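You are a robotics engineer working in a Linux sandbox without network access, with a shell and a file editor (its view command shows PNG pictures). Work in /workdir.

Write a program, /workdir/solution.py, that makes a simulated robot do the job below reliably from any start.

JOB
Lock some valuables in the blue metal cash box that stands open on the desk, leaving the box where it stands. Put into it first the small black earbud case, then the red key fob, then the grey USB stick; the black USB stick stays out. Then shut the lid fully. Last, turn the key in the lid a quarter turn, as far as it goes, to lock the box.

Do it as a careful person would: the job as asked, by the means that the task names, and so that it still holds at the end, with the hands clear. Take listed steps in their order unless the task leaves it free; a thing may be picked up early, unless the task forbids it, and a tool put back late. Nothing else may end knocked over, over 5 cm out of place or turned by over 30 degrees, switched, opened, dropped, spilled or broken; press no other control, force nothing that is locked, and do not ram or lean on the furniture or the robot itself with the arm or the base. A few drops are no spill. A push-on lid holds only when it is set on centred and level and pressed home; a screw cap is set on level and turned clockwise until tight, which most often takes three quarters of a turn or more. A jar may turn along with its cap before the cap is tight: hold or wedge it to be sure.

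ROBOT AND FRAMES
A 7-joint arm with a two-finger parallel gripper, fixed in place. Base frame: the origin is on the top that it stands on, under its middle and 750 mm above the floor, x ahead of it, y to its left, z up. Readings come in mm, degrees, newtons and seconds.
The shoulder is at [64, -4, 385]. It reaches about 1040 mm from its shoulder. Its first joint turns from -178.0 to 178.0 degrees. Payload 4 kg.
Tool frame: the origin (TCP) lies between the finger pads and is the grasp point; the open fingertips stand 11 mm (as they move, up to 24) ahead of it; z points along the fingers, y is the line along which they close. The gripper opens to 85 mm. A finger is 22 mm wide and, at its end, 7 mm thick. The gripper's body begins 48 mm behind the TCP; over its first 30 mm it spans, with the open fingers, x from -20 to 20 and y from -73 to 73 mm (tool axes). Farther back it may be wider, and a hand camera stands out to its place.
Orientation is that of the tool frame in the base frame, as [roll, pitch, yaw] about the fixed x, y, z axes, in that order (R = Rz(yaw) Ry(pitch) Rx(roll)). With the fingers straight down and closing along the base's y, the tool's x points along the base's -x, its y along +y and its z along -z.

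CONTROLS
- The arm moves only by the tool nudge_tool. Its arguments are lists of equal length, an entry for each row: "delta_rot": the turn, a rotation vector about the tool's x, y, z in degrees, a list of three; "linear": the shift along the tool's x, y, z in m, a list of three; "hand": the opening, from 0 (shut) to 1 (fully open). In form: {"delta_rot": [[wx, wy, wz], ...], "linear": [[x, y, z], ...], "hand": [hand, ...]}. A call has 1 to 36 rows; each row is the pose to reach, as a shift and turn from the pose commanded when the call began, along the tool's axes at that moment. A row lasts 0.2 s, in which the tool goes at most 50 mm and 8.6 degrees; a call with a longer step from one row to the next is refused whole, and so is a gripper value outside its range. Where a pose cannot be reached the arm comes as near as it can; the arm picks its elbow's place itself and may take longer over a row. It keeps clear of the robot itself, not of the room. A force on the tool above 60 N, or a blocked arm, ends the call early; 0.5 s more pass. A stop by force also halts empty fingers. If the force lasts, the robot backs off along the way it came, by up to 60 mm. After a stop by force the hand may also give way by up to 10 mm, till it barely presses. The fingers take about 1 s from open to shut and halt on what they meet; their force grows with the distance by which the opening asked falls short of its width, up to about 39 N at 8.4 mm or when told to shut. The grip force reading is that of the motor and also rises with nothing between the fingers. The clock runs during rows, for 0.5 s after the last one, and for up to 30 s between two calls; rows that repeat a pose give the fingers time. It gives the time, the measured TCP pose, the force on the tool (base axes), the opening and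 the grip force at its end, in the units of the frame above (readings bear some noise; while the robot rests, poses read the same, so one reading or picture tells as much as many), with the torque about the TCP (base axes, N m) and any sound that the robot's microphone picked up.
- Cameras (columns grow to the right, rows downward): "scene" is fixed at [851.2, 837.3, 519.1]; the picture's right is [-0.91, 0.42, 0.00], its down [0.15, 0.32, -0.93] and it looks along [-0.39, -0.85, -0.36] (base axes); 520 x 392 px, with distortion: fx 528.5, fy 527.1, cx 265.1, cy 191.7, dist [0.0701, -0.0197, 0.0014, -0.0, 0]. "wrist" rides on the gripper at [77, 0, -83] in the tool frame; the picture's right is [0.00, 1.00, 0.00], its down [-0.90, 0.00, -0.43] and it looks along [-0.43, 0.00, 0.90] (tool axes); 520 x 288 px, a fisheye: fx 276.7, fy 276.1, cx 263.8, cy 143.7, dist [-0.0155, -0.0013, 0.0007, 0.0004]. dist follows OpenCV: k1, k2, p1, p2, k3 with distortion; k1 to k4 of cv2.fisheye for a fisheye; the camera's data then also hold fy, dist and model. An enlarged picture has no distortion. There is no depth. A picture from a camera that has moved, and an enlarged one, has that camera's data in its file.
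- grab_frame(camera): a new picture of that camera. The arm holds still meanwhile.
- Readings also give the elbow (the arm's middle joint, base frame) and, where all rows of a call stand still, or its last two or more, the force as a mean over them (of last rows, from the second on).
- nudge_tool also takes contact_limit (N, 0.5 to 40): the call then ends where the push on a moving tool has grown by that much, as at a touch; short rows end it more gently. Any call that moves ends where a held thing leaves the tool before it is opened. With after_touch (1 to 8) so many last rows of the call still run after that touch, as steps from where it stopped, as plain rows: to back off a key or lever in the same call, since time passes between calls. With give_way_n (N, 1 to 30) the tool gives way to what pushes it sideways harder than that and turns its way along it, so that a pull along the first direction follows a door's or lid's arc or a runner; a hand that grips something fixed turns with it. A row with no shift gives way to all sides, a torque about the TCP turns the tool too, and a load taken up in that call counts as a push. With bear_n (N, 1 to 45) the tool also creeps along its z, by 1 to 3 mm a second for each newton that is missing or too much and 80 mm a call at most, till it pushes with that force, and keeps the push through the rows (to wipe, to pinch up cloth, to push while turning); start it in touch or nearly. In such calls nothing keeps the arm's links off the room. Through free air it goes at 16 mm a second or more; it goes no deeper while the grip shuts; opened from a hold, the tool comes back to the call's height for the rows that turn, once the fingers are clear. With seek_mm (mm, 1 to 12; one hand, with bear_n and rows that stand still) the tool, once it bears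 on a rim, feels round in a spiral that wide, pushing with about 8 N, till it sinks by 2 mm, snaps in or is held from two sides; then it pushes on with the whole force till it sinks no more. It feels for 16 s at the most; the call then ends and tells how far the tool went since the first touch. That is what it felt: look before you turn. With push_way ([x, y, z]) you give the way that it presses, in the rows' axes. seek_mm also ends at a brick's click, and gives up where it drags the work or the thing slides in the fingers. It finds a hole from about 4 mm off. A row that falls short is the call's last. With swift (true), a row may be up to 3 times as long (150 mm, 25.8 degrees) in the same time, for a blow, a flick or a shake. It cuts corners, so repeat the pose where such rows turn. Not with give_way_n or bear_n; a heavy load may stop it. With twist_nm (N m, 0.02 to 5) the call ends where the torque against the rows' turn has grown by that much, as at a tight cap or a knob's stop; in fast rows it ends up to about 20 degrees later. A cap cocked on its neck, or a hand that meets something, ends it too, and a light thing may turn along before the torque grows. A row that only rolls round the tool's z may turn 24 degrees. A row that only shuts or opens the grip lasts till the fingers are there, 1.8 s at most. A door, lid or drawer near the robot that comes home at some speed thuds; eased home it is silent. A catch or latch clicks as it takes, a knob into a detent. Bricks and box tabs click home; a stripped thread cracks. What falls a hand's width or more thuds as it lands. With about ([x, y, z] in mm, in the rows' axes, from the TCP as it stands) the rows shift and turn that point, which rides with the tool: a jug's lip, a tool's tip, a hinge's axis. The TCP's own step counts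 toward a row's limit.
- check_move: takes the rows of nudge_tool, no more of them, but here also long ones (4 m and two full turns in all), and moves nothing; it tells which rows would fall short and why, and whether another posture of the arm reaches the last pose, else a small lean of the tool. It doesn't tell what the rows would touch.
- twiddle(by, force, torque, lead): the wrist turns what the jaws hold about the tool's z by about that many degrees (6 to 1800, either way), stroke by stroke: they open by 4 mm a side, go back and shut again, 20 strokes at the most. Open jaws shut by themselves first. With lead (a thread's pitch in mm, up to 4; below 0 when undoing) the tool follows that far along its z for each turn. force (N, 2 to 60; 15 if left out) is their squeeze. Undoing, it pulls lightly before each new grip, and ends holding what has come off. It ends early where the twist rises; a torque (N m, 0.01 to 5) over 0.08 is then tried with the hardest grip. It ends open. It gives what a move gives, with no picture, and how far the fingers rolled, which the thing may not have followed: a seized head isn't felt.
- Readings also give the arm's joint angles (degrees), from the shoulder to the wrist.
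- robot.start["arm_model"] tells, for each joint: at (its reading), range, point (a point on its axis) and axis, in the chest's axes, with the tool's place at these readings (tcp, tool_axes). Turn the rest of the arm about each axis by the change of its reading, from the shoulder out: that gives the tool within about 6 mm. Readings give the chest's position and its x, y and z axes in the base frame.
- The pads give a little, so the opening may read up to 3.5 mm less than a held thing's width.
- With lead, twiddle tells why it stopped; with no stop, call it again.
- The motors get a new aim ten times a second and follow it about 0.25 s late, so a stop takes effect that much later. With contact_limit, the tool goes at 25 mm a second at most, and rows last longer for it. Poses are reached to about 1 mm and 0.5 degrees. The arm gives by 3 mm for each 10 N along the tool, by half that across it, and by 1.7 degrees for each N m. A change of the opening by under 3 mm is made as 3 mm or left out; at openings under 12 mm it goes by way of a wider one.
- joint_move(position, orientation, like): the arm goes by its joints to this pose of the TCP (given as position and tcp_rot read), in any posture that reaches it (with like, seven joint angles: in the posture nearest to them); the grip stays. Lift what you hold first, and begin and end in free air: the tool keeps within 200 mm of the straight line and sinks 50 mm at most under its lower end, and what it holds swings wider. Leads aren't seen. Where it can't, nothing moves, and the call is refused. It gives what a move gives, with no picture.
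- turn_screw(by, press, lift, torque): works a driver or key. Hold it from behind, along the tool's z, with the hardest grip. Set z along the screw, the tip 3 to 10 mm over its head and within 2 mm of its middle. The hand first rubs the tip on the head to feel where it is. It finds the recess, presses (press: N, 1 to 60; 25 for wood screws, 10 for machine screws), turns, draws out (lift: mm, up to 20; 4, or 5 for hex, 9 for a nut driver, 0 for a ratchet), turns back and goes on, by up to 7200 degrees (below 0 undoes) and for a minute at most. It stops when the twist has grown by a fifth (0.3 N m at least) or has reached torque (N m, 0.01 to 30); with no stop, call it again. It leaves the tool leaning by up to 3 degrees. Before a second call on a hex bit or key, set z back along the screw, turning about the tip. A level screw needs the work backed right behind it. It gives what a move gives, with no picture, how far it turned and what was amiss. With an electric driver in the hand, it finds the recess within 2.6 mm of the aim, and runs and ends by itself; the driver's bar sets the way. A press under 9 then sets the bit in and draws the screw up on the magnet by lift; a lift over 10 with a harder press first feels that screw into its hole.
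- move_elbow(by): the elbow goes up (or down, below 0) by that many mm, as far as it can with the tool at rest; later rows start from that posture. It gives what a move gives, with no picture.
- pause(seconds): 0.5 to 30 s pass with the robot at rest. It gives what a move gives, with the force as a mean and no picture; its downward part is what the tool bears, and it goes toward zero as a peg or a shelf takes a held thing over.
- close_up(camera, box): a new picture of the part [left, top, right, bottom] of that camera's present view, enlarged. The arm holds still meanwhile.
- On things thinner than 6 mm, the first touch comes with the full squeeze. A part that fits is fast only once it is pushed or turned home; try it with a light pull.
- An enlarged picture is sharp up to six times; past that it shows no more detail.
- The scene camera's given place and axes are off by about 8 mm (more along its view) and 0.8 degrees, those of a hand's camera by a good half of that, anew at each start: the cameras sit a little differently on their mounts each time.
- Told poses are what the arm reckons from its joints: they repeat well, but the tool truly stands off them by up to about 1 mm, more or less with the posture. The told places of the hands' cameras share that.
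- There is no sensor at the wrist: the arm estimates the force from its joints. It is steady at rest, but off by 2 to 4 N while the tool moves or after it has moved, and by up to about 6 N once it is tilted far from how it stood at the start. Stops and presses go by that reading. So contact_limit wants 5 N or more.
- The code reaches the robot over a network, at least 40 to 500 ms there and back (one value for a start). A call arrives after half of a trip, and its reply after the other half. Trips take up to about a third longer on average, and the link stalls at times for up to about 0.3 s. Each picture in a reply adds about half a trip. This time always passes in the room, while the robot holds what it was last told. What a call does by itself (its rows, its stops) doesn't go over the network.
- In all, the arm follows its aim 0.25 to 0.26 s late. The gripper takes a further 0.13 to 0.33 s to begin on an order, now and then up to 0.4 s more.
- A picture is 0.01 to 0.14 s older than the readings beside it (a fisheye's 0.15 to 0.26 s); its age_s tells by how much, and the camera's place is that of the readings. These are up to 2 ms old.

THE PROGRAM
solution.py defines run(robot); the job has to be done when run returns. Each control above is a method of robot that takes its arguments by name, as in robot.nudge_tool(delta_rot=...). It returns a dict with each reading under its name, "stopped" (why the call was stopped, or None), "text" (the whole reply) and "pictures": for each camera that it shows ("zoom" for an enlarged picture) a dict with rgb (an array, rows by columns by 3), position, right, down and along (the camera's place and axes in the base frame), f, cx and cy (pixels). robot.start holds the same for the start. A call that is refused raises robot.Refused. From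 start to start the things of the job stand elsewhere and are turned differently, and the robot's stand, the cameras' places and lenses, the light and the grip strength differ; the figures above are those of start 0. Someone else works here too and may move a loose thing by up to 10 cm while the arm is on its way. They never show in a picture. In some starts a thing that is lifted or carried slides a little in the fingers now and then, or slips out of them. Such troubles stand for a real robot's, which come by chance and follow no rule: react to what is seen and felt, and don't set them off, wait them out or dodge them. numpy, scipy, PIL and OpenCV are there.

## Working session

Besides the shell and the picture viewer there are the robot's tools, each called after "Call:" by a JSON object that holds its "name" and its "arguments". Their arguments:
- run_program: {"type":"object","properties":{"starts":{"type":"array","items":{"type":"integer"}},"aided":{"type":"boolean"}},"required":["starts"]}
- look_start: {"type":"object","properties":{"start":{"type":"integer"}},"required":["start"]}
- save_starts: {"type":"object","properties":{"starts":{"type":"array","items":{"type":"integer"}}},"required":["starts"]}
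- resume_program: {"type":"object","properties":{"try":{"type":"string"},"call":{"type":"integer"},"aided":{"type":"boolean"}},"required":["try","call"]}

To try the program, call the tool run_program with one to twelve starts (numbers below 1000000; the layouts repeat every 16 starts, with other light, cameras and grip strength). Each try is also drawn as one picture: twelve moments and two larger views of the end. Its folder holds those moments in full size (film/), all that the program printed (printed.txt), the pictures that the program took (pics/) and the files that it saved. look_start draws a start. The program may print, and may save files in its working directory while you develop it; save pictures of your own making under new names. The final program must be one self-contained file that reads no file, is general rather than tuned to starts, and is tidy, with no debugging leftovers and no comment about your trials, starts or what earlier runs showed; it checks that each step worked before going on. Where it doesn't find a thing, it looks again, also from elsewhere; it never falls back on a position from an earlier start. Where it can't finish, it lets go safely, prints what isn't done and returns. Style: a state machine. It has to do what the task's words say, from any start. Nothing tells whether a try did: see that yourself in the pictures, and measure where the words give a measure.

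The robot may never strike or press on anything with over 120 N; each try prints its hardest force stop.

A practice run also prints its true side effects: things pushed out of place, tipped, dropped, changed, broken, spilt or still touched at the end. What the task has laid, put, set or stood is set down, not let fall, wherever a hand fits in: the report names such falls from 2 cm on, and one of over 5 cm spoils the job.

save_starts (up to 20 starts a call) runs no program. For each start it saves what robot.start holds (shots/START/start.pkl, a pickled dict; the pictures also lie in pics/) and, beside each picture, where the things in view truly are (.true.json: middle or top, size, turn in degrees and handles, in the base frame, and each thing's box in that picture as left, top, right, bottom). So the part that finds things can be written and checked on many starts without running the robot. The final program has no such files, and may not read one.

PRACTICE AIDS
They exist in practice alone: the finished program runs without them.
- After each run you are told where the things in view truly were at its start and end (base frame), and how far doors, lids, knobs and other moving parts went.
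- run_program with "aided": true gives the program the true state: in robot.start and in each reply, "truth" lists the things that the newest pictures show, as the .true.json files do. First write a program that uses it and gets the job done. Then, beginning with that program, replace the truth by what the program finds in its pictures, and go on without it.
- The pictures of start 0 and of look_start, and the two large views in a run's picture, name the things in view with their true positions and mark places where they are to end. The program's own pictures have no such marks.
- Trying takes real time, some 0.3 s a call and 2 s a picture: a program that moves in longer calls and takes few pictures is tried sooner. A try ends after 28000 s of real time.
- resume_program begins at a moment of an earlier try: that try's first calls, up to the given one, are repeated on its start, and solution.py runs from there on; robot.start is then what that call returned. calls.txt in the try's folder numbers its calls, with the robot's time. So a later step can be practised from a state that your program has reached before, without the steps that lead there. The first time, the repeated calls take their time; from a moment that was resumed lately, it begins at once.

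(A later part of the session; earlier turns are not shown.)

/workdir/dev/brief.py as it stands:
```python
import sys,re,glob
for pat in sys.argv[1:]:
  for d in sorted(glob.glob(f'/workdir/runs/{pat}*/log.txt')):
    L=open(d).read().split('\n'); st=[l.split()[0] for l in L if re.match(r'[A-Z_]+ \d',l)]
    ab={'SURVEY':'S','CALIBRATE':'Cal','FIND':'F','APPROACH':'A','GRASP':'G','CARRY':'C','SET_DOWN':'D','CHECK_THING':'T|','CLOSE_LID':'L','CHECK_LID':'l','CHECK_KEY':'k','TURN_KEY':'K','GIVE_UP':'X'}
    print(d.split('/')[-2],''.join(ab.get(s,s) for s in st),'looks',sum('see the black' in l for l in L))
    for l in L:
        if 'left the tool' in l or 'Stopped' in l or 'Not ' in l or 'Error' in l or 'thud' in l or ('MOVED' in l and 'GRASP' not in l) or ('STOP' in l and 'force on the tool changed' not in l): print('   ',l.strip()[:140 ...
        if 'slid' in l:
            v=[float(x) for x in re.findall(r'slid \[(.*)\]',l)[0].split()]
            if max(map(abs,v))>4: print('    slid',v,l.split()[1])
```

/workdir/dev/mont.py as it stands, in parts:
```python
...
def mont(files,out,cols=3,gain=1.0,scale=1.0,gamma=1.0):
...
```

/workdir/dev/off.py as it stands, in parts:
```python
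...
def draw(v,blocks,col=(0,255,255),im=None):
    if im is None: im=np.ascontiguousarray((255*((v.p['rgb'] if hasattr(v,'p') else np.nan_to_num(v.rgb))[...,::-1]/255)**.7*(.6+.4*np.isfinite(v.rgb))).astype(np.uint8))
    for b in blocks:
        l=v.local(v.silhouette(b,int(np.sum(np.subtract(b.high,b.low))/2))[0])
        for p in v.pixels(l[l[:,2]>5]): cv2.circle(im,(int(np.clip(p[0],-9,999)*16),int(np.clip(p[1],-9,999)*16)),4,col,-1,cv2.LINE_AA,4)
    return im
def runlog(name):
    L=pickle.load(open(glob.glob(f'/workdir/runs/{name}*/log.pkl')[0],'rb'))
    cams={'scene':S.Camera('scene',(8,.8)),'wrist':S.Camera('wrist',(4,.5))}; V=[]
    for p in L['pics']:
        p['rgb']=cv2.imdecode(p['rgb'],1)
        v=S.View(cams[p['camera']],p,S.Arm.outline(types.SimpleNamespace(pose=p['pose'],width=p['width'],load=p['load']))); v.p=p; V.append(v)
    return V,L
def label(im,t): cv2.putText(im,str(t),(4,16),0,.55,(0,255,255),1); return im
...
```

Call:
{"name": "run_program", "arguments": {"starts": [13,14,15,1,16,20,24,25,28,29], "aided": true}}

```text
start 13: the program ran to its end; ended at 371 s after 152 calls; force stops 0; side effects: none; picture: runs/023_start13/film.png
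truly, at the start (base frame, mm): earbud case middle [700.0, 108.0, 13.0], turned 82.0 degrees; cash box middle [362.0, 104.0, 30.0], turned 71.0 degrees; key fob middle [798.0, 49.0, 6.0], turned 10.0 degrees; USB stick middle [130.0, -222.0, 4.0], turned 180.0 degrees; cash box lid middle [272.0, 135.0, 138.0], turned to 100.0 degrees (shut 0.0, open 100.0); cash box key middle [250.0, 142.0, 178.0], turned to 90.0 degrees (shut 0.0, open 90.0); monitor middle [487.0, -135.0, 211.0], turned 180.0 degrees; coin middle [396.0, 53.0, 5.0], turned 75.0 degrees; coin middle [384.0, 15.0, 6.0], turned 67.0 degrees; coin middle [405.0, 103.0, 5.0], turned 75.0 degrees; coin middle [424.0, 147.0, 5.0], turned 67.0 degrees; monitor cord middle [602.0, -242.0, 57.0]; coin middle [326.0, 35.0, 6.0], turned 75.0 degrees; coin middle [339.0, 78.0, 5.0], turned 74.0 degrees
truly, at the end (base frame, mm): cash box middle [363.0, 104.0, 30.0], turned 73.0 degrees; cash box lid middle [365.0, 104.0, 65.0], turned to -0.0 degrees (shut 0.0, open 100.0); cash box key middle [406.0, 92.0, 82.0], turned to 0.0 degrees (shut 0.0, open 90.0); monitor middle [487.0, -135.0, 211.0], turned 180.0 degrees; monitor cord middle [602.0, -242.0, 57.0]; desk drawer key middle [205.0, 203.0, -78.0], turned to 0.0 degrees (shut 0.0, open 90.0); USB stick middle [170.0, -222.0, 4.0], turned 180.0 degrees
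truly, parts that move: cash box lid turns from 0 (shut) to 100 (open) degrees: 100 at the start, -0 to 100 on the way, -0 at the end; cash box key turns from 0 (shut) to 90 (open) degrees: 90 at the start, -0 to 90 on the way, 0 at the end; desk drawer key turns from 0 (shut) to 90 (open) degrees: 0 at the start, 0 to 0 on the way, 0 at the end; desk drawer slides from 0 (shut) to 320 (open) mm: 0 at the start, 0 to 0 on the way, 0 at the end
The three things are in the box, its lid is shut and its key is turned.

start 14: the program ran to its end; ended at 368 s after 122 calls; force stops 0; side effects: none; picture: runs/023_start14/film.png
truly, at the start (base frame, mm): earbud case middle [538.0, 139.0, 13.0], turned -87.0 degrees; cash box middle [390.0, 111.0, 30.0], turned -88.0 degrees; key fob middle [616.0, 34.0, 6.0], turned -100.0 degrees; USB stick middle [180.0, -222.0, 4.0], turned 180.0 degrees; cash box lid middle [485.0, 114.0, 138.0], turned to 100.0 degrees (shut 0.0, open 100.0); cash box key middle [508.0, 115.0, 178.0], turned to 90.0 degrees (shut 0.0, open 90.0); monitor middle [537.0, -134.0, 211.0], turned 180.0 degrees; monitor power point switch middle [690.0, -337.0, 202.0], turned to 8.0 degrees (shut -8.0, open 8.0); monitor plug middle [690.0, -329.0, 150.0], turned 180.0 degrees; monitor cord middle [653.0, -241.0, 57.0]; coin middle [403.0, 54.0, 6.0], turned -85.0 degrees; coin middle [402.0, 96.0, 5.0], turned -92.0 degrees; coin middle [348.0, 48.0, 5.0], turned -92.0 degrees
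truly, at the end (base frame, mm): earbud case middle [538.0, 139.0, 13.0], turned -87.0 degrees; cash box middle [390.0, 111.0, 30.0], turned -88.0 degrees; key fob middle [616.0, 34.0, 6.0], turned -100.0 degrees; USB stick middle [180.0, -222.0, 4.0], turned 180.0 degrees; cash box lid middle [485.0, 114.0, 138.0], turned to 100.0 degrees (shut 0.0, open 100.0); cash box key middle [508.0, 115.0, 178.0], turned to 90.0 degrees (shut 0.0, open 90.0); coin middle [402.0, 96.0, 5.0], turned -92.0 degrees; coin middle [350.0, 96.0, 5.0], turned -84.0 degrees; monitor middle [537.0, -134.0, 211.0], turned 180.0 degrees; coin middle [348.0, 48.0, 5.0], turned -92.0 degrees; PIN note middle [910.0, 120.0, 1.0], its own corners [[933.0, 155.0, 0.0], [875.0, 143.0, 0.0], [887.0, 84.0, 0.0], [946.0, 97.0, 0.0]], 100% lying open; monitor cord middle [653.0, -241.0, 57.0]; desk drawer key middle [255.0, 203.0, -78.0], turned to 0.0 degrees (shut 0.0, open 90.0)
truly, parts that move: cash box lid turns from 0 (shut) to 100 (open) degrees: 100 at the start, 100 to 100 on the way, 100 at the end; cash box key turns from 0 (shut) to 90 (open) degrees: 90 at the start, 90 to 90 on the way, 90 at the end; monitor power point switch turns from -8 (shut) to 8 (open) degrees: 8 at the start, 8 to 8 on the way, 8 at the end; desk drawer key turns from 0 (shut) to 90 (open) degrees: 0 at the start, 0 to 0 on the way, 0 at the end
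Not done: put in the earbud case, put in the key fob, put in the grey USB stick, shut the lid, turn the key

start 15: the program ran to its end; ended at 418 s after 155 calls; force stops 0; side effects: none; picture: runs/023_start15/film.png
truly, at the start (base frame, mm): earbud case middle [849.0, -4.0, 13.0], turned 162.0 degrees; cash box middle [303.0, 106.0, 30.0], turned 54.0 degrees; key fob middle [658.0, -3.0, 6.0], turned -10.0 degrees; USB stick middle [180.0, -222.0, 4.0], turned 180.0 degrees; cash box lid middle [226.0, 162.0, 138.0], turned to 100.0 degrees (shut 0.0, open 100.0); cash box key middle [207.0, 176.0, 178.0], turned to 90.0 degrees (shut 0.0, open 90.0); monitor middle [537.0, -135.0, 211.0], turned 180.0 degrees; coin middle [327.0, 159.0, 6.0], turned 57.0 degrees; coin middle [375.0, 129.0, 5.0], turned 50.0 degrees; coin middle [303.0, 124.0, 5.0], turned 50.0 degrees; coin middle [344.0, 93.0, 5.0], turned 58.0 degrees
truly, at the end (base frame, mm): cash box middle [304.0, 105.0, 30.0], turned 55.0 degrees; cash box lid middle [305.0, 104.0, 65.0], turned to -0.0 degrees (shut 0.0, open 100.0); cash box key middle [341.0, 79.0, 82.0], turned to 0.0 degrees (shut 0.0, open 90.0); monitor middle [537.0, -135.0, 211.0], turned 180.0 degrees; USB stick middle [220.0, -222.0, 4.0], turned 180.0 degrees; desk drawer key middle [255.0, 203.0, -78.0], turned to 0.0 degrees (shut 0.0, open 90.0); desk drawer middle [126.0, 39.0, -113.0], slid to 0.0 (shut 0.0, open 320.0); monitor cord middle [652.0, -242.0, 57.0]
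truly, parts that move: cash box lid turns from 0 (shut) to 100 (open) degrees: 100 at the start, -0 to 100 on the way, -0 at the end; cash box key turns from 0 (shut) to 90 (open) degrees: 90 at the start, -0 to 90 on the way, 0 at the end; desk drawer key turns from 0 (shut) to 90 (open) degrees: 0 at the start, 0 to 0 on the way, 0 at the end; desk drawer slides from 0 (shut) to 320 (open) mm: 0 at the start, 0 to 0 on the way, 0 at the end
The three things are in the box, its lid is shut and its key is turned.

start 1: the program ran to its end; ended at 414 s after 162 calls; force stops 0; side effects: none; picture: runs/023_start1/film.png
truly, at the start (base frame, mm): earbud case middle [703.0, 10.0, 13.0], turned 90.0 degrees; cash box middle [391.0, 88.0, 30.0], turned 169.0 degrees; key fob middle [615.0, 161.0, 6.0], turned 86.0 degrees; USB stick middle [180.0, -222.0, 4.0], turned 180.0 degrees; cash box lid middle [372.0, -5.0, 138.0], turned to 100.0 degrees (shut 0.0, open 100.0); monitor middle [537.0, -135.0, 211.0], turned 180.0 degrees; USB stick middle [220.0, -222.0, 4.0], turned 180.0 degrees
truly, at the end (base frame, mm): cash box middle [390.0, 89.0, 30.0], turned 171.0 degrees; cash box lid middle [390.0, 91.0, 65.0], turned to -0.0 degrees (shut 0.0, open 100.0); cash box key middle [397.0, 133.0, 82.0], turned to -0.0 degrees (shut 0.0, open 90.0); monitor middle [537.0, -135.0, 211.0], turned 180.0 degrees; desk drawer key middle [255.0, 203.0, -78.0], turned to 0.0 degrees (shut 0.0, open 90.0)
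truly, parts that move: cash box lid turns from 0 (shut) to 100 (open) degrees: 100 at the start, -0 to 100 on the way, -0 at the end; cash box key turns from 0 (shut) to 90 (open) degrees: 90 at the start, -0 to 90 on the way, -0 at the end; desk drawer key turns from 0 (shut) to 90 (open) degrees: 0 at the start, 0 to 0 on the way, 0 at the end; monitor power point switch turns from -8 (shut) to 8 (open) degrees: 8 at the start, 8 to 8 on the way, 8 at the end; desk drawer slides from 0 (shut) to 320 (open) mm: 0 at the start, 0 to 0 on the way, 0 at the end
The three things are in the box, its lid is shut and its key is turned.

start 16: the program ran to its end; ended at 394 s after 147 calls; force stops 0; side effects: none; picture: runs/023_start16/film.png
truly, at the start (base frame, mm): earbud case middle [804.0, 26.0, 13.0], turned -109.0 degrees; cash box middle [479.0, 89.0, 30.0], turned 40.0 degrees; key fob middle [705.0, 110.0, 6.0], turned -55.0 degrees; USB stick middle [180.0, -222.0, 4.0], turned 180.0 degrees; cash box lid middle [418.0, 162.0, 138.0], turned to 100.0 degrees (shut 0.0, open 100.0); cash box key middle [403.0, 180.0, 178.0], turned to 90.0 degrees (shut 0.0, open 90.0); monitor middle [537.0, -135.0, 211.0], turned 180.0 degrees; coin middle [515.0, 66.0, 5.0], turned 44.0 degrees; coin middle [481.0, 27.0, 5.0], turned 44.0 degrees; coin middle [484.0, 107.0, 5.0], turned 36.0 degrees; coin middle [446.0, 79.0, 5.0], turned 42.0 degrees; coin middle [452.0, 1.0, 6.0], turned 35.0 degrees; coin middle [555.0, 94.0, 5.0], turned 35.0 degrees; coin middle [515.0, 134.0, 6.0], turned 43.0 degrees; coin middle [413.0, 49.0, 6.0], turned 44.0 degrees
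truly, at the end (base frame, mm): cash box middle [478.0, 88.0, 30.0], turned 41.0 degrees; cash box lid middle [479.0, 87.0, 65.0], turned to -0.0 degrees (shut 0.0, open 100.0); cash box key middle [508.0, 54.0, 82.0], turned to -0.0 degrees (shut 0.0, open 90.0); monitor middle [537.0, -135.0, 211.0], turned 180.0 degrees; monitor cord middle [652.0, -242.0, 57.0]; USB stick middle [220.0, -222.0, 4.0], turned 180.0 degrees; desk drawer key middle [255.0, 203.0, -78.0], turned to 0.0 degrees (shut 0.0, open 90.0)
truly, parts that move: cash box lid turns from 0 (shut) to 100 (open) degrees: 100 at the start, -0 to 100 on the way, -0 at the end; cash box key turns from 0 (shut) to 90 (open) degrees: 90 at the start, -0 to 90 on the way, -0 at the end; desk drawer key turns from 0 (shut) to 90 (open) degrees: 0 at the start, 0 to 0 on the way, 0 at the end; desk drawer slides from 0 (shut) to 320 (open) mm: 0 at the start, 0 to 0 on the way, 0 at the end
The three things are in the box, its lid is shut and its key is turned.

start 20: the program ran to its end; ended at 908 s after 314 calls; force stops 0; side effects: none; picture: runs/023_start20/film.png
truly, at the start (base frame, mm): earbud case middle [651.0, -342.0, 13.0], turned -148.0 degrees; cash box middle [281.0, -88.0, 30.0], turned 152.0 degrees; key fob middle [503.0, -321.0, 6.0], turned 79.0 degrees; USB stick middle [6.0, -249.0, 4.0], turned 135.0 degrees; cash box lid middle [236.0, -172.0, 138.0], turned to 100.0 degrees (shut 0.0, open 100.0); monitor middle [320.0, -440.0, 211.0], turned 135.0 degrees; monitor power point switch middle [285.0, -691.0, 202.0], turned to 8.0 degrees (shut -8.0, open 8.0); monitor plug middle [291.0, -685.0, 150.0], turned 135.0 degrees; monitor cord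 middle [326.0, -597.0, 57.0]; USB stick middle [34.0, -277.0, 4.0], turned 135.0 degrees
truly, at the end (base frame, mm): cash box middle [283.0, -88.0, 30.0], turned 153.0 degrees; cash box lid middle [283.0, -86.0, 65.0], turned to -0.0 degrees (shut 0.0, open 100.0); cash box key middle [303.0, -47.0, 82.0], turned to -0.0 degrees (shut 0.0, open 90.0); desk drawer key middle [359.0, -1.0, -78.0], turned to 0.0 degrees (shut 0.0, open 90.0); desk drawer middle [152.0, -26.0, -113.0], slid to 0.0 (shut 0.0, open 320.0); monitor middle [320.0, -440.0, 211.0], turned 135.0 degrees
truly, parts that move: cash box lid turns from 0 (shut) to 100 (open) degrees: 100 at the start, -0 to 100 on the way, -0 at the end; monitor power point switch turns from -8 (shut) to 8 (open) degrees: 8 at the start, 8 to 8 on the way, 8 at the end; cash box key turns from 0 (shut) to 90 (open) degrees: 90 at the start, -0 to 90 on the way, -0 at the end; desk drawer key turns from 0 (shut) to 90 (open) degrees: 0 at the start, 0 to 0 on the way, 0 at the end; desk drawer slides from 0 (shut) to 320 (open) mm: 0 at the start, 0 to 0 on the way, 0 at the end
The three things are in the box, its lid is shut and its key is turned.

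start 24: the program ran to its end; ended at 334 s after 137 calls; force stops 0; side effects: none; picture: runs/023_start24/film.png
truly, at the start (base frame, mm): earbud case middle [131.0, -813.0, 13.0], turned 29.0 degrees; cash box middle [95.0, -345.0, 30.0], turned 18.0 degrees; key fob middle [68.0, -582.0, 6.0], turned 128.0 degrees; USB stick middle [-222.0, -180.0, 4.0], turned 90.0 degrees; cash box lid middle [65.0, -255.0, 138.0], turned to 100.0 degrees (shut 0.0, open 100.0); monitor middle [-135.0, -537.0, 211.0], turned 90.0 degrees; coin middle [75.0, -403.0, 5.0], turned 23.0 degrees; coin middle [121.0, -379.0, 5.0], turned 22.0 degrees; coin middle [38.0, -417.0, 6.0], turned 14.0 degrees; coin middle [167.0, -368.0, 5.0], turned 14.0 degrees; coin middle [61.0, -342.0, 5.0], turned 21.0 degrees; coin middle [106.0, -330.0, 5.0], turned 14.0 degrees; coin middle [19.0, -358.0, 6.0], turned 22.0 degrees; coin middle [145.0, -316.0, 6.0], turned 22.0 degrees
truly, at the end (base frame, mm): cash box middle [92.0, -346.0, 30.0], turned 22.0 degrees; cash box lid middle [93.0, -348.0, 65.0], turned to -0.0 degrees (shut 0.0, open 100.0); cash box key middle [109.0, -388.0, 82.0], turned to 0.2 degrees (shut 0.0, open 90.0); monitor middle [-135.0, -537.0, 211.0], turned 90.0 degrees; desk drawer key middle [203.0, -255.0, -78.0], turned to 0.0 degrees (shut 0.0, open 90.0)
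truly, parts that move: cash box lid turns from 0 (shut) to 100 (open) degrees: 100 at the start, -0 to 100 on the way, -0 at the end; cash box key turns from 0 (shut) to 90 (open) degrees: 90 at the start, -0 to 90 on the way, 0.2 at the end; desk drawer key turns from 0 (shut) to 90 (open) degrees: 0 at the start, 0 to 0 on the way, 0 at the end; desk drawer slides from 0 (shut) to 320 (open) mm: 0 at the start, 0 to 0 on the way, 0 at the end
The three things are in the box, its lid is shut and its key is turned.

start 25: the program ran to its end; ended at 1339 s after 441 calls; force stops 0; side effects: earbud case on the floor; picture: runs/023_start25/film.png
truly, at the start (base frame, mm): earbud case middle [444.0, 53.0, 13.0], turned -82.0 degrees; cash box middle [297.0, 141.0, 30.0], turned -175.0 degrees; key fob middle [613.0, 152.0, 6.0], turned -22.0 degrees; USB stick middle [130.0, -222.0, 4.0], turned 180.0 degrees; cash box lid middle [305.0, 46.0, 138.0], turned to 100.0 degrees (shut 0.0, open 100.0); coin middle [330.0, 193.0, 5.0], turned -171.0 degrees; coin middle [369.0, 197.0, 6.0], turned -179.0 degrees; coin middle [280.0, 180.0, 5.0], turned -171.0 degrees
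truly, at the end (base frame, mm): cash box middle [297.0, 141.0, 30.0], turned -175.0 degrees; key fob middle [613.0, 152.0, 6.0], turned -22.0 degrees; USB stick middle [130.0, -222.0, 4.0], turned 180.0 degrees; cash box lid middle [305.0, 46.0, 138.0], turned to 100.0 degrees (shut 0.0, open 100.0); drinking glass middle [935.0, -100.0, 75.0], turned 180.0 degrees; kitchen roll middle [865.0, -220.0, 115.0], turned 180.0 degrees; PIN note middle [860.0, 120.0, 1.0], its own corners [[883.0, 155.0, 0.0], [825.0, 143.0, 0.0], [837.0, 84.0, 0.0], [896.0, 97.0, 0.0]], 100% lying open; monitor plug middle [640.0, -329.0, 150.0], turned 180.0 degrees; monitor cord middle [602.0, -242.0, 57.0]; monitor middle [487.0, -135.0, 211.0], turned 180.0 degrees
truly, parts that move: cash box lid turns from 0 (shut) to 100 (open) degrees: 100 at the start, 100 to 100 on the way, 100 at the end; cash box key turns from 0 (shut) to 90 (open) degrees: 90 at the start, 90 to 90 on the way, 90 at the end; desk drawer key turns from 0 (shut) to 90 (open) degrees: 0 at the start, 0 to 0 on the way, 0 at the end; desk drawer slides from 0 (shut) to 320 (open) mm: 0 at the start, 0 to 0 on the way, 0 at the end; monitor power point switch turns from -8 (shut) to 8 (open) degrees: 8 at the start, 8 to 8 on the way, 8 at the end
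Not done: put in the earbud case, put in the key fob, put in the grey USB stick, shut the lid, turn the key

start 28: the program ran to its end; ended at 617 s after 225 calls; force stops 0; side effects: none; picture: runs/023_start28/film.png
truly, at the start (base frame, mm): earbud case middle [700.0, 9.0, 13.0], turned -140.0 degrees; cash box middle [422.0, 79.0, 30.0], turned 13.0 degrees; key fob middle [795.0, 16.0, 6.0], turned 56.0 degrees; USB stick middle [130.0, -222.0, 4.0], turned 180.0 degrees; cash box lid middle [400.0, 171.0, 138.0], turned to 100.0 degrees (shut 0.0, open 100.0); cash box key middle [395.0, 194.0, 178.0], turned to 90.0 degrees (shut 0.0, open 90.0); monitor middle [487.0, -135.0, 211.0], turned 180.0 degrees; monitor power point switch middle [640.0, -337.0, 202.0], turned to 8.0 degrees (shut -8.0, open 8.0); monitor plug middle [640.0, -329.0, 150.0], turned 180.0 degrees
truly, at the end (base frame, mm): cash box middle [420.0, 78.0, 30.0], turned 16.0 degrees; cash box lid middle [420.0, 76.0, 65.0], turned to -0.0 degrees (shut 0.0, open 100.0); cash box key middle [432.0, 35.0, 82.0], turned to 0.0 degrees (shut 0.0, open 90.0); monitor middle [487.0, -135.0, 211.0], turned 180.0 degrees; monitor cord middle [602.0, -242.0, 57.0]; USB stick middle [170.0, -222.0, 4.0], turned 180.0 degrees; desk drawer key middle [205.0, 203.0, -78.0], turned to 0.0 degrees (shut 0.0, open 90.0); PIN note middle [860.0, 120.0, 1.0], its own corners [[883.0, 155.0, 0.0], [825.0, 143.0, 0.0], [837.0, 84.0, 0.0], [896.0, 97.0, 0.0]], 100% lying open
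truly, parts that move: cash box lid turns from 0 (shut) to 100 (open) degrees: 100 at the start, -0 to 100 on the way, -0 at the end; cash box key turns from 0 (shut) to 90 (open) degrees: 90 at the start, -0 to 90 on the way, 0 at the end; monitor power point switch turns from -8 (shut) to 8 (open) degrees: 8 at the start, 8 to 8 on the way, 8 at the end; desk drawer key turns from 0 (shut) to 90 (open) degrees: 0 at the start, 0 to 0 on the way, 0 at the end; desk drawer slides from 0 (shut) to 320 (open) mm: 0 at the start, 0 to 0 on the way, 0 at the end
The three things are in the box, its lid is shut and its key is turned.

start 29: the program ran to its end; ended at 367 s after 146 calls; force stops 0; side effects: none; picture: runs/023_start29/film.png
truly, at the start (base frame, mm): earbud case middle [700.0, 108.0, 13.0], turned 82.0 degrees; cash box middle [362.0, 104.0, 30.0], turned 71.0 degrees; key fob middle [798.0, 49.0, 6.0], turned 10.0 degrees; USB stick middle [130.0, -222.0, 4.0], turned 180.0 degrees; cash box lid middle [272.0, 135.0, 138.0], turned to 100.0 degrees (shut 0.0, open 100.0); cash box key middle [250.0, 142.0, 178.0], turned to 90.0 degrees (shut 0.0, open 90.0); monitor middle [487.0, -135.0, 211.0], turned 180.0 degrees; monitor power point switch middle [640.0, -337.0, 202.0], turned to 8.0 degrees (shut -8.0, open 8.0); monitor plug middle [640.0, -329.0, 150.0], turned 180.0 degrees; monitor cord middle [603.0, -241.0, 57.0]
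truly, at the end (base frame, mm): cash box middle [363.0, 103.0, 30.0], turned 72.0 degrees; cash box lid middle [364.0, 102.0, 65.0], turned to -0.0 degrees (shut 0.0, open 100.0); cash box key middle [405.0, 89.0, 82.0], turned to 0.0 degrees (shut 0.0, open 90.0); monitor middle [487.0, -135.0, 211.0], turned 180.0 degrees; monitor cord middle [603.0, -241.0, 57.0]; desk drawer key middle [205.0, 203.0, -78.0], turned to 0.0 degrees (shut 0.0, open 90.0); USB stick middle [170.0, -222.0, 4.0], turned 180.0 degrees
truly, parts that move: cash box lid turns from 0 (shut) to 100 (open) degrees: 100 at the start, -0 to 100 on the way, -0 at the end; cash box key turns from 0 (shut) to 90 (open) degrees: 90 at the start, -0 to 90 on the way, 0 at the end; monitor power point switch turns from -8 (shut) to 8 (open) degrees: 8 at the start, 8 to 8 on the way, 8 at the end; desk drawer key turns from 0 (shut) to 90 (open) degrees: 0 at the start, 0 to 0 on the way, 0 at the end; desk drawer slides from 0 (shut) to 320 (open) mm: 0 at the start, 0 to 0 on the way, 0 at the end
The three things are in the box, its lid is shut and its key is turned.
```

```bash
cd /workdir && python3 dev/brief.py 023 | cut -c1-200; echo; sed -n 14,40p runs/023_start14/log.txt | cut -c1-170; echo; sed -n 14,50p runs/023_start25/log.txt | cut -c1-170
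```

```text
023_start1 SCalFAGFAGCDT|FAGCDT|FAGCDT|LlkKlk looks 2
023_start13 SCalFAGCDT|FAGFAGCDT|FAGCDT|LlkKlk looks 2
023_start14 SCalFAFAFAFAFAFAFAFAFAFAX looks 0
    Stopped at FIND: it failed again and again.
    Not done: put in the earbud case, put in the key fob, put in the grey USB stick, shut the lid, turn the key
023_start15 SCalFAGFAGCDT|FAGCDT|FAGCDT|LlkKlk looks 3
023_start16 SCalFAGCDT|FAGCDT|FAGCDT|LlkKlk looks 2
023_start20 SCalFAAGFAGCDT|FAGCDT|FAGCDT|LlkKlk looks 11
023_start24 SCalFAGCDT|FAGCDT|FAGCDT|LlkKlk looks 2
023_start25 SCalFAAGCFAFX looks 18
    STOP 37 joint_move [481.9, 120.3, 141.3] [-2.1, 1.8, -2.5] 19.2 the held thing left the tool; the commanded pose is now the  thud, thud
    Stopped at FIND: the earbud case is not to be seen.
    Not done: put in the earbud case, put in the key fob, put in the grey USB stick, shut the lid, turn the key
023_start28 SCalFAFAAAGCDT|FAGCDT|FAAGCDT|LlkKlk looks 4
    MOVED earbud case [700.0, 9.0, 13.0] [702.0, -51.0, 13.0] 0 APPROACH 44
    MOVED earbud case [702.0, -51.0, 13.0] [704.0, -88.0, 13.0] 0 APPROACH 45
    slid [4.8, -0.1, -3.4] 67
023_start29 SCalFAGCDT|FAGCDT|FAGCDT|LlkKlk looks 2

   fit 6 [439.9 -57.8  -0.1] 0.008 
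   guess [('earbu', array([987.4, -87.8, 156. ])), ('key f', array([617.4,  37.2,  78. ])), ('grey ', array([ 179.9, -220.3,  -90. ]))]
FIND 25 55.9 [367.  64. 222.] [ -0.  15.  -0. 133. -25.  29.  87.] w 85.3 cpu 24
   see the earbud case 0.26 [1002.2 -198.9   84. ] ('err', array([361.7, 445.9,  -9. ]))
   clutter [(420, -252, 588, -96)]
   see the earbud case 0.25 [ 981.1 -167.1   66. ] ('err', array([328.8, 426.5, -27. ]))
   see the earbud case 0.25 [900.7 172.1   6. ] ('err', array([-14.1, 364. , -87. ]))
   see the earbud case 0.20 [683.8 -92.1  90. ] ('err', array([238.4, 133.5,  -3. ]))
   see the key fob 0.37 [617.2  33.8  72. ] ('err', array([-0. ,  1.2, -8. ]))
   see the earbud case 0.22 [637.8 -85.8  72. ] ('err', array([229.7,  87.9, -21. ]))
   see the earbud case 0.22 [897.1 173.7  24. ] ('err', array([-15.8, 360.5, -69. ]))
   see the earbud case 0.63 [540.6 142.2 126. ] ('err', array([-3.1,  2.8, 33. ]))
   see the key fob 0.81 [616.2  34.1  78. ] ('err', array([-0.1,  0.1, -2. ]))
APPROACH 44 133.3 [670. 115. 302.] [  17.   56.    4.   36.    7.   96. -127.] w 85.3 cpu 49
   see the earbud case 0.28 [539.6 143.2 138. ] ('err', array([-4.2,  1.8, 45. ]))
FIND 48 145.8 [581. 124.  91.] [  5.  71.  -0.  51. -14.  85. -25.] w 66.4 cpu 51
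   see the earbud case 0.47 [540.6 140.8 120. ] ('err', array([-1.6,  2.7, 27. ]))
   see the key fob 0.81 [616.2  34.1  78. ] ('err', array([-0.1,  0.1, -2. ]))
APPROACH 52 157.3 [620.  69. 287.] [ -2.  52.  -0.  52. -16.  92.  80.] w 85.3 cpu 55
   see the earbud case 0.30 [541.6 138.8 108. ] ('err', array([ 0.4,  3.6, 15. ]))
   see the grey USB stick 0.22 [481.6 201.8 -42. ] ('err', array([-423.8,  301.6,   48. ]))
FIND 56 171.0 [579. 119.  91.] [  4.  69.   1.  55. -17.  82. -27.] w 66.4 cpu 58
   see the earbud case 0.47 [540.6 140.8 120. ] ('err', array([-1.6,  2.7, 27. ]))
   see the key fob 0.82 [616.2  34.1  78. ] ('err', array([-0.1,  0.1, -2. ]))
APPROACH 60 182.1 [612.  60. 287.] [ -3.  49.   0.  57. -18.  88.  77.] w 85.3 cpu 62
   see the earbud case 0.27 [541.6 138.8 108. ] ('err', array([ 0.4,  3.6, 15. ]))
   see the grey USB stick 0.23 [482.6 201.8 -42. ] ('err', array([-423.8,  302.6,   48. ]))

   fit 6 [390.6 -62.    0.1] 0.007 
   guess [('earbu', array([438.1,  53. ,  60. ])), ('key f', array([613.1, 153. , 156. ])), ('grey ', array([ 128.1, -227. ,  -90. ]))]
FIND 22 44.5 [294. 136. 230.] [ 28.  13.  -3. 131.   3.  38.  26.] w 85.3 cpu 24
   see the earbud case 0.67 [442.5  54.5  96. ] ('err', array([-1.7, -1.3, -2. ]))
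   see the key fob 0.77 [612.9 153.8 156. ] ('err', array([-0.8,  1.6, -2. ]))
   clutter [(432, -252, 588, -96), (516, -84, 588, 0)]
APPROACH 24 67.9 [389.  71. 303.] [ 24.   5.   4. 124.  12.  41. -48.] w 85.3 cpu 29
   see the earbud case 0.51 [443.5  49.5 120. ] ('err', array([ 3.4, -1. , 22. ]))
APPROACH 28 79.1 [459.  48. 101.] [  4.  46.   0. 104.  -7.  41. -51.] w 66.3 cpu 32
   see the earbud case 0.55 [443.5  49.5 120. ] ('err', array([ 3.4, -1. , 22. ]))
GRASP 31 85.0 [459.  41. 101.] [  3.  46.   1. 104.  -9.  41. -53.] w 62.4 cpu 35
   MOVED earbud case [441.0, 51.0, 13.0] [456.0, 43.0, 86.0] 0 GRASP 34
CARRY 35 97.2 [459.  40. 101.] [  3.  46.   2. 104. -10.  41. -52.] w 48.9 cpu 35
     via [590.  65. 180.] 48.1 100.8
     via [482. 120. 141.] 19.2 102.9
   STOP 37 joint_move [481.9, 120.3, 141.3] [-2.1, 1.8, -2.5] 19.2 the held thing left the tool; the commanded pose is now the  thud, thud
FIND 38 104.4 [485. 119. 143.] [ 20.  37.   0. 113.  12.  25. -36.] w 0.0 cpu 36
   see the earbud case 0.24 [494.1 -21.6  42. ] ('err', array([ 495.8, -234.3,  -47. ]))
   see the key fob 0.76 [612.6 153.2 156. ] ('err', array([-0.8,  0.9, -2. ]))
   see the earbud case 0.24 [349.3 188.6   6. ] ('err', array([ 288.1, -382.7,  -83. ]))
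   see the key fob 0.73 [613.  151.6 156. ] ('err', array([ 0.2, -0.4, -2. ]))
   see the earbud case 0.27 [349.3 189.    6. ] ('err', array([ 287.7, -382.7,  -83. ]))
   see the key fob 0.73 [613.1 153.4 156. ] ('err', array([-0.5,  1.4, -2. ]))
   see the earbud case 0.00  
   see the earbud case 0.32 [218.3 170.1  24. ] ('err', array([ 309. , -513.4,  -65. ]))
   see the grey USB stick 0.21 [373.8 176.   96. ] ('err', array([-398. ,  243.8, -174. ]))
   see the earbud case 0.23 [690.  -33.4  30. ] ('err', array([504.1, -38.2, -59. ]))
   see the key fob 0.80 [611.5 153.3 156. ] ('err', array([-1.9,  0.7, -2. ]))
   see the earbud case 0.00  
   see the earbud case 0.21 [578.4 -69.  174. ] ('err', array([ 541.7, -149.2,   85. ]))
   see the earbud case 0.27 [240.5 194.8  36. ] ('err', array([ 283.9, -491.7,  -53. ]))
   see the key fob 0.29 [233.1 194.8  90. ] ('err', array([-368.3, -102.7,  -68. ]))
   see the grey USB stick 0.21 [345.6 194.8  12. ] ('err', array([-416.8,  215.6,  102. ]))
   see the earbud case 0.25 [419.9   9.8  66. ] ('err', array([ 465.7, -309. ,  -23. ]))
   clutter [(384, -252, 588, -96), (516, -84, 588, 0)]
   see the earbud case 0.29 [525.8  -5.    6. ] ('err', array([ 478.6, -202.8,  -83. ]))
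   clutter [(396, -252, 588, -96), (516, -84, 588, 0)]
```

```bash
cd /workdir/dev && cat mont.py; cat > t31.py <<'E'
from off import *
ims=[]
V,L=runlog('023_start14')
for v in V:
    if v.p['n'] in (44,48,52,56): ims.append(label(draw(v,[]),('14',v.p['n'],v.p['tag'])))
V,L=runlog('023_start25')
for v in V:
    if v.p['n'] in (24,28,31,40,41): ims.append(label(draw(v,[]),('25',v.p['n'],v.p['tag'])))
mont(ims,'/workdir/pics/m.png',3)
E
OMP_NUM_THREADS=1 python3 t31.py; ls ../runs/023_start25/film | head -20; sed -n 30,40p ../runs/023_start25/calls.txt
```

```text
import sys, cv2, numpy as np
def mont(files,out,cols=3,gain=1.0,scale=1.0,gamma=1.0):
    ims=[cv2.imread(f) if isinstance(f,str) else f for f in files]
    if scale!=1: ims=[cv2.resize(i,None,fx=scale,fy=scale,interpolation=cv2.INTER_AREA if scale<1 else cv2.INTER_CUBIC) for i in ims]
    w=max(i.shape[1] for i in ims)
    rows=[]
    for k in range(0,len(ims),cols):
        r=ims[k:k+cols]; h=max(i.shape[0] for i in r)
        row=np.zeros((h,w*cols,3),np.uint8)
        for j,i in enumerate(r):
            i=(np.clip((i/255.*gain),0,1)**gamma*255).astype(np.uint8)
            row[:i.shape[0],j*w:j*w+i.shape[1]]=i
            f=files[k+j]
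            if isinstance(f,str): cv2.putText(row,f.split('/')[-1][:-4],(j*w+3,12),0,0.45,(0,255,255),1)
        rows.append(row)
    cv2.imwrite(out,np.vstack(rows))
if __name__=='__main__':
    import argparse
    p=argparse.ArgumentParser(); p.add_argument('files',nargs='+'); p.add_argument('-o',default='/workdir/pics/m.png'); p.add_argument('-c',type=int,default=3); p.add_argument('-g',type=float,default=1.0); p.add_argument('-s',type=float,default=1.0)
    a=p.parse_args(); mont(a.files,a.o,a.c,gamma=a.g,scale=a.s)
00_0s.png
01_68s.png
02_97s.png
03_153s.png
04_226s.png
05_322s.png
06_405s.png
07_560s.png
08_785s.png
09_1036s.png
10_1153s.png
11_1339s.png
30 85.0 s joint_move
31 85.2 s close_up
32 91.0 s nudge_tool
33 93.3 s nudge_tool
34 95.8 s nudge_tool
35 97.2 s nudge_tool
36 100.8 s joint_move
37 102.9 s joint_move
38 104.4 s nudge_tool
39 107.2 s joint_move
40 110.0 s nudge_tool
```

View /workdir/pics/m.png

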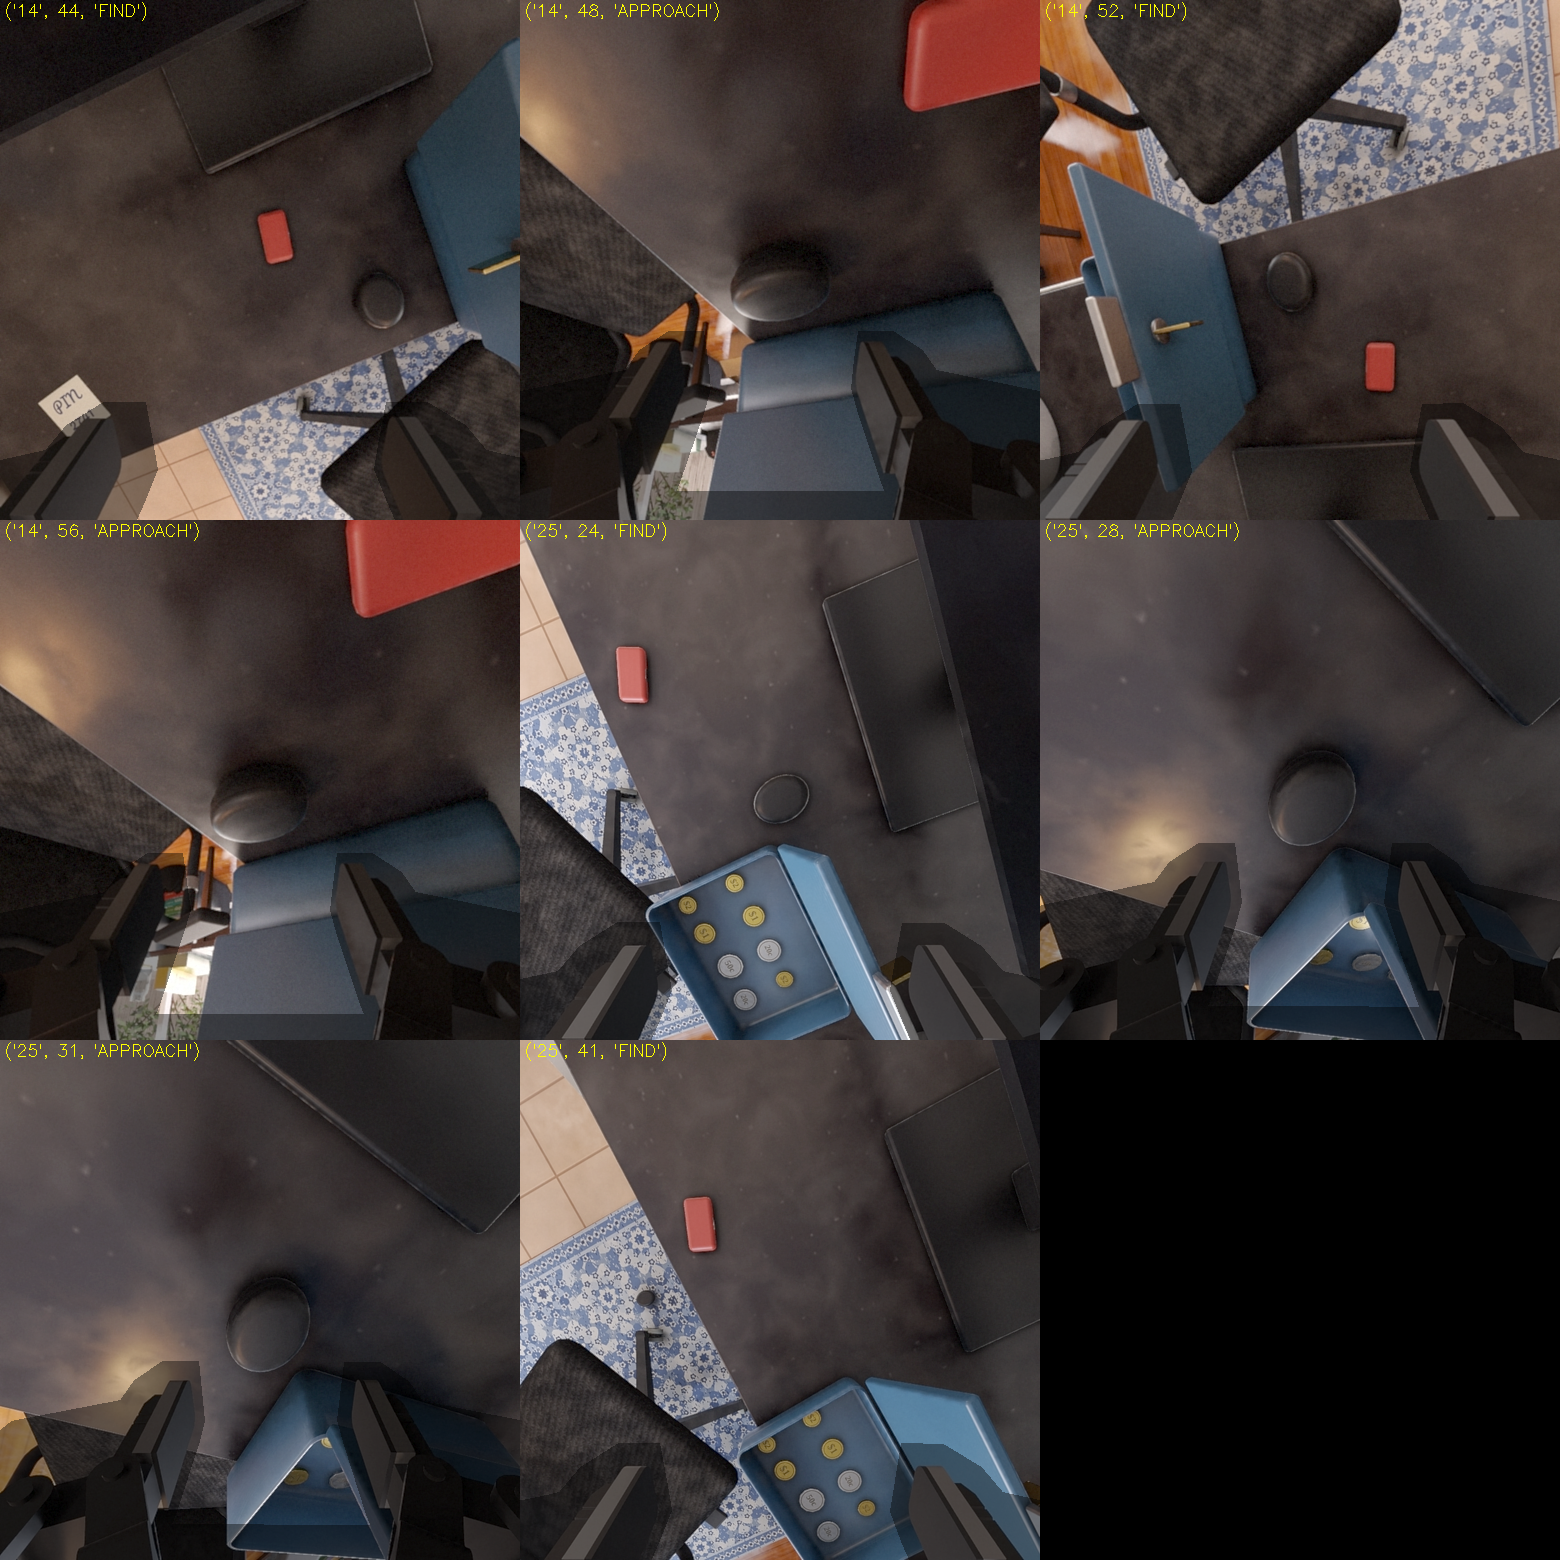

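```bash
cd /workdir && for s in 1 13 15 20; do echo == $s; grep -n -B3 -A4 '^GRASP' runs/023_start$s/log.txt | grep -B7 -A1 'FIND' | cut -c1-150 | head -12; done; echo; grep -v 'via\|fit\|  at ' runs/023_start20/log.txt | sed -n 8,50p | cut -c1-130
```

```text
== 1
19-   clutter [(396, -228, 588, -96), (516, -84, 588, 0)]
20-APPROACH 32 90.3 [651.  27. 302.] [  6.  35.   1.  79.   6.  55. -30.] w 85.1 cpu 28
21-   see the earbud case 0.67 [703.   10.6  84. ] ('err', array([ 0.6,  0. , -6. ]))
22:GRASP 36 105.2 [702.  12.  98.] [ 1. 63. -0. 59.  0. 58. 83.] w 62.5 cpu 31
23-   MOVED earbud case [703.0, 10.0, 13.0] [681.0, 102.0, 13.0] 0 GRASP 37
24-FIND 39 115.5 [702.  12.  99.] [ 0. 63. -1. 59.  1. 58. 82.] w 0.0 cpu 32
25-   see the earbud case 0.57 [683.2  98.5  84. ] ('err', array([-3.5, -2.2, -7. ]))
== 13
26-     via [475.  53. 127.] 47.6 106.7
--
36-   clutter [(420, -240, 588, -96), (516, -72, 564, -12)]
37-APPROACH 53 135.8 [746.  59. 302.] [  7.  48.   2.  53.   2.  66. -15.] w 85.2 cpu 35
38-   see the key fob 0.80 [796.7  49.9  12. ] ('err', array([-1.2,  1.1,  2. ]))
39:GRASP 56 143.6 [788.  47. 100.] [ 3. 74. -1. 34.  0. 67.  9.] w 42.0 cpu 38
40-   MOVED key fob [798.0, 49.0, 6.0] [735.0, 31.0, 6.0] 0 GRASP 57
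41-FIND 59 154.0 [788.  48. 100.] [ 3. 74. -1. 34.  0. 68.  9.] w 0.0 cpu 38
42-   see the key fob 0.81 [734.4  31.6  12. ] ('err', array([-0.4,  0.7,  2. ]))
== 15
20-   clutter [(420, -252, 588, -96), (516, -72, 588, 0)]
21-APPROACH 28 85.7 [722.  25. 278.] [  8.  38.   1.  84.  17.  33. -34.] w 85.3 cpu 27
22-   see the earbud case 0.57 [847.2  -6.  168. ] ('err', array([1. , 2.4, 6. ]))
23:GRASP 31 94.7 [817.  -5.  96.] [ -0.  66.  -1.  56.   5.  38. -10.] w 62.3 cpu 30
24-   MOVED earbud case [849.0, -4.0, 13.0] [933.0, -25.0, 13.0] 0 GRASP 32
25-FIND 34 106.0 [817.  -5.  97.] [  0.  66.  -1.  56.   5.  38. -10.] w 0.0 cpu 30
26-   see the earbud case 0.65 [931.7 -26.3 168. ] ('err', array([0.9, 1.6, 6. ]))
== 20
86-   see the earbud case 0.48 [ 652.4 -341.8   36. ] ('err', array([-1.3,  0.5,  4. ]))
87-APPROACH 184 568.7 [ 651. -341.   99.] [-30.  69.   0.  44.  -0.  67.  42.] w 62.6 cpu 187
88-   see the earbud case 0.52 [ 651.4 -341.8   36. ] ('err', array([-0.4,  0. ,  4. ]))
89:GRASP 186 574.2 [ 652. -342.   99.] [-30.  70.  -1.  43.   1.  67.  66.] w 62.6 cpu 190
90-   MOVED earbud case [651.0, -342.0, 13.0] [585.0, -308.0, 13.0] 0 GRASP 187
91-FIND 189 585.2 [ 652. -341.   98.] [-30.  70.  -1.  44.   1.  67.  65.] w 0.0 cpu 190
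92-   see the earbud case 0.50 [ 585.2 -307.7   36. ] ('err', array([-0.3, -0.1,  4. ]))

   search [ 299.1 -320.2  -45.3] 0.18
   guess [('earbu', array([  30.6, -276.9,   60. ])), ('key f', array([ 505.6, -319.4,   78. ])), ('grey ', array([   5.6, -249.4,
FIND 28 69.9 [ 260. -138.  222.] [-52.  14.  -2. 135. -18.  38. 132.] w 85.3 cpu 23
   see the earbud case 0.26 [  27.6 -272.4   42. ] ('err', array([ 491.8, -389.4,   10. ]))
   see the grey USB stick 0.60 [   6.9 -247.2 -132. ] ('err', array([-1.9, -0.6,  3. ]))
   see the black USB stick 0.62 [  35.  -275.4 -132. ] ('err', array([-1.9, -0.4,  3. ]))
   clutter [(312, -144, 360, -96), (516, -72, 588, 0)]
   see the earbud case 0.27 [ 140.2 -306.8  138. ] ('err', array([ 414.5, -300.6,  -74. ]))
   see the grey USB stick 0.61 [   6.9 -247.5 -138. ] ('err', array([-1.7, -0.4, -3. ]))
   see the black USB stick 0.62 [  35.  -277.1 -138. ] ('err', array([-0.6,  0.8, -3. ]))
   see the earbud case 0.26 [ 136.5 -299.1    6. ] ('err', array([ 413.6, -309. ,  -26. ]))
   see the grey USB stick 0.61 [   6.1 -248.7 -138. ] ('err', array([-0.3, -0.1, -3. ]))
   see the black USB stick 0.59 [  34.3 -276.9 -138. ] ('err', array([-0.3,  0.1, -3. ]))
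   see the earbud case 0.24 [  34.3 -273.    42. ] ('err', array([ 486.4, -385.3,   10. ]))
   see the grey USB stick 0.58 [   6.1 -247.8 -138. ] ('err', array([-0.9, -0.7, -3. ]))
   see the black USB stick 0.56 [  34.3 -276.  -132. ] ('err', array([-0.9, -0.5,  3. ]))
   see the earbud case 0.24 [  30.6 -269.1   42. ] ('err', array([ 487.5, -390.6,   10. ]))
   see the grey USB stick 0.62 [   5.4 -248.4 -138. ] ('err', array([ 0. , -0.9, -3. ]))
   see the black USB stick 0.62 [  33.5 -276.6 -138. ] ('err', array([ 0. , -0.6, -3. ]))
   see the earbud case 0.20 [ 297.8 -333.1  144. ] ('err', array([ 294.8, -194.7,  -68. ]))
   see the earbud case 0.25 [  34.1 -265.2   48. ] ('err', array([ 482.5, -392. ,   16. ]))
   see the grey USB stick 0.59 [   4.5 -248.9 -138. ] ('err', array([ 1. , -1.1, -3. ]))
   see the black USB stick 0.59 [  32.6 -277.1 -138. ] ('err', array([ 1. , -0.9, -3. ]))
   see the earbud case 0.27 [  29.8 -275.4   30. ] ('err', array([ 491.5, -385.7,   -2. ]))
   see the black USB stick 0.61 [  34.3 -275.4 -132. ] ('err', array([-1.3, -0.9,  3. ]))
   see the earbud case 0.19 [245.8 -84.4 156. ] ('err', array([ 207.2, -433.2,  -56. ]))
   see the earbud case 0.28 [   8.2 -251.3   60. ] ('err', array([ 497.1, -417.6,   28. ]))
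   see the grey USB stick 0.62 [   6.7 -249.8 -138. ] ('err', array([ 0.1,  1.1, -3. ]))
   see the black USB stick 0.59 [  34.8 -278.  -138. ] ('err', array([ 0.1,  1.3, -3. ]))
   see the earbud case 0.16 [273.4 -50.1  12. ] ('err', array([ 165.6, -447.7,  -20. ]))
   see the grey USB stick 0.21 [351.9 -70.8 -30. ] ('err', array([-370.5,  118.6,  105. ]))
   see the earbud case 0.25 [284.3 -26.9  96. ] ('err', array([ 144. , -461.5,   64. ]))
   see the earbud case 0.27 [293.5 -25.9  72. ] ('err', array([ 135.6, -457.5,   40. ]))
   see the earbud case 0.17 [246.3 -82.2 156. ] ('err', array([ 205.5, -434.7,  -56. ]))
   see the earbud case 0.21 [ 433.2 -358.5  150. ] ('err', array([ 193.5, -101.4,  -62. ]))
   clutter [(336, -168, 468, -72), (516, -72, 588, 0)]
   see the earbud case 0.29 [287.1 -34.3  96. ] ('err', array([ 145.6, -453.8,   64. ]))
   see the earbud case 0.16 [250.  -84.9 144. ] ('err', array([ 203.8, -430.5,  -68. ]))
   REFUSED 100 joint_move it found no way there; nothing moved
   see the earbud case 0.28 [ 333.5 -535.5   18. ] ('err', array([371.8,  -4.1, -14. ]))
   clutter [(348, -228, 588, -84), (516, -120, 588, 0)]
   see the earbud case 0.31 [233.5 -19.7 168. ] ('err', array([ 183.2, -494.6,  -44. ]))
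   see the key fob 0.80 [ 503.2 -318.9   78. ] ('err', array([ 2.1,  0.2, -1. ]))
```

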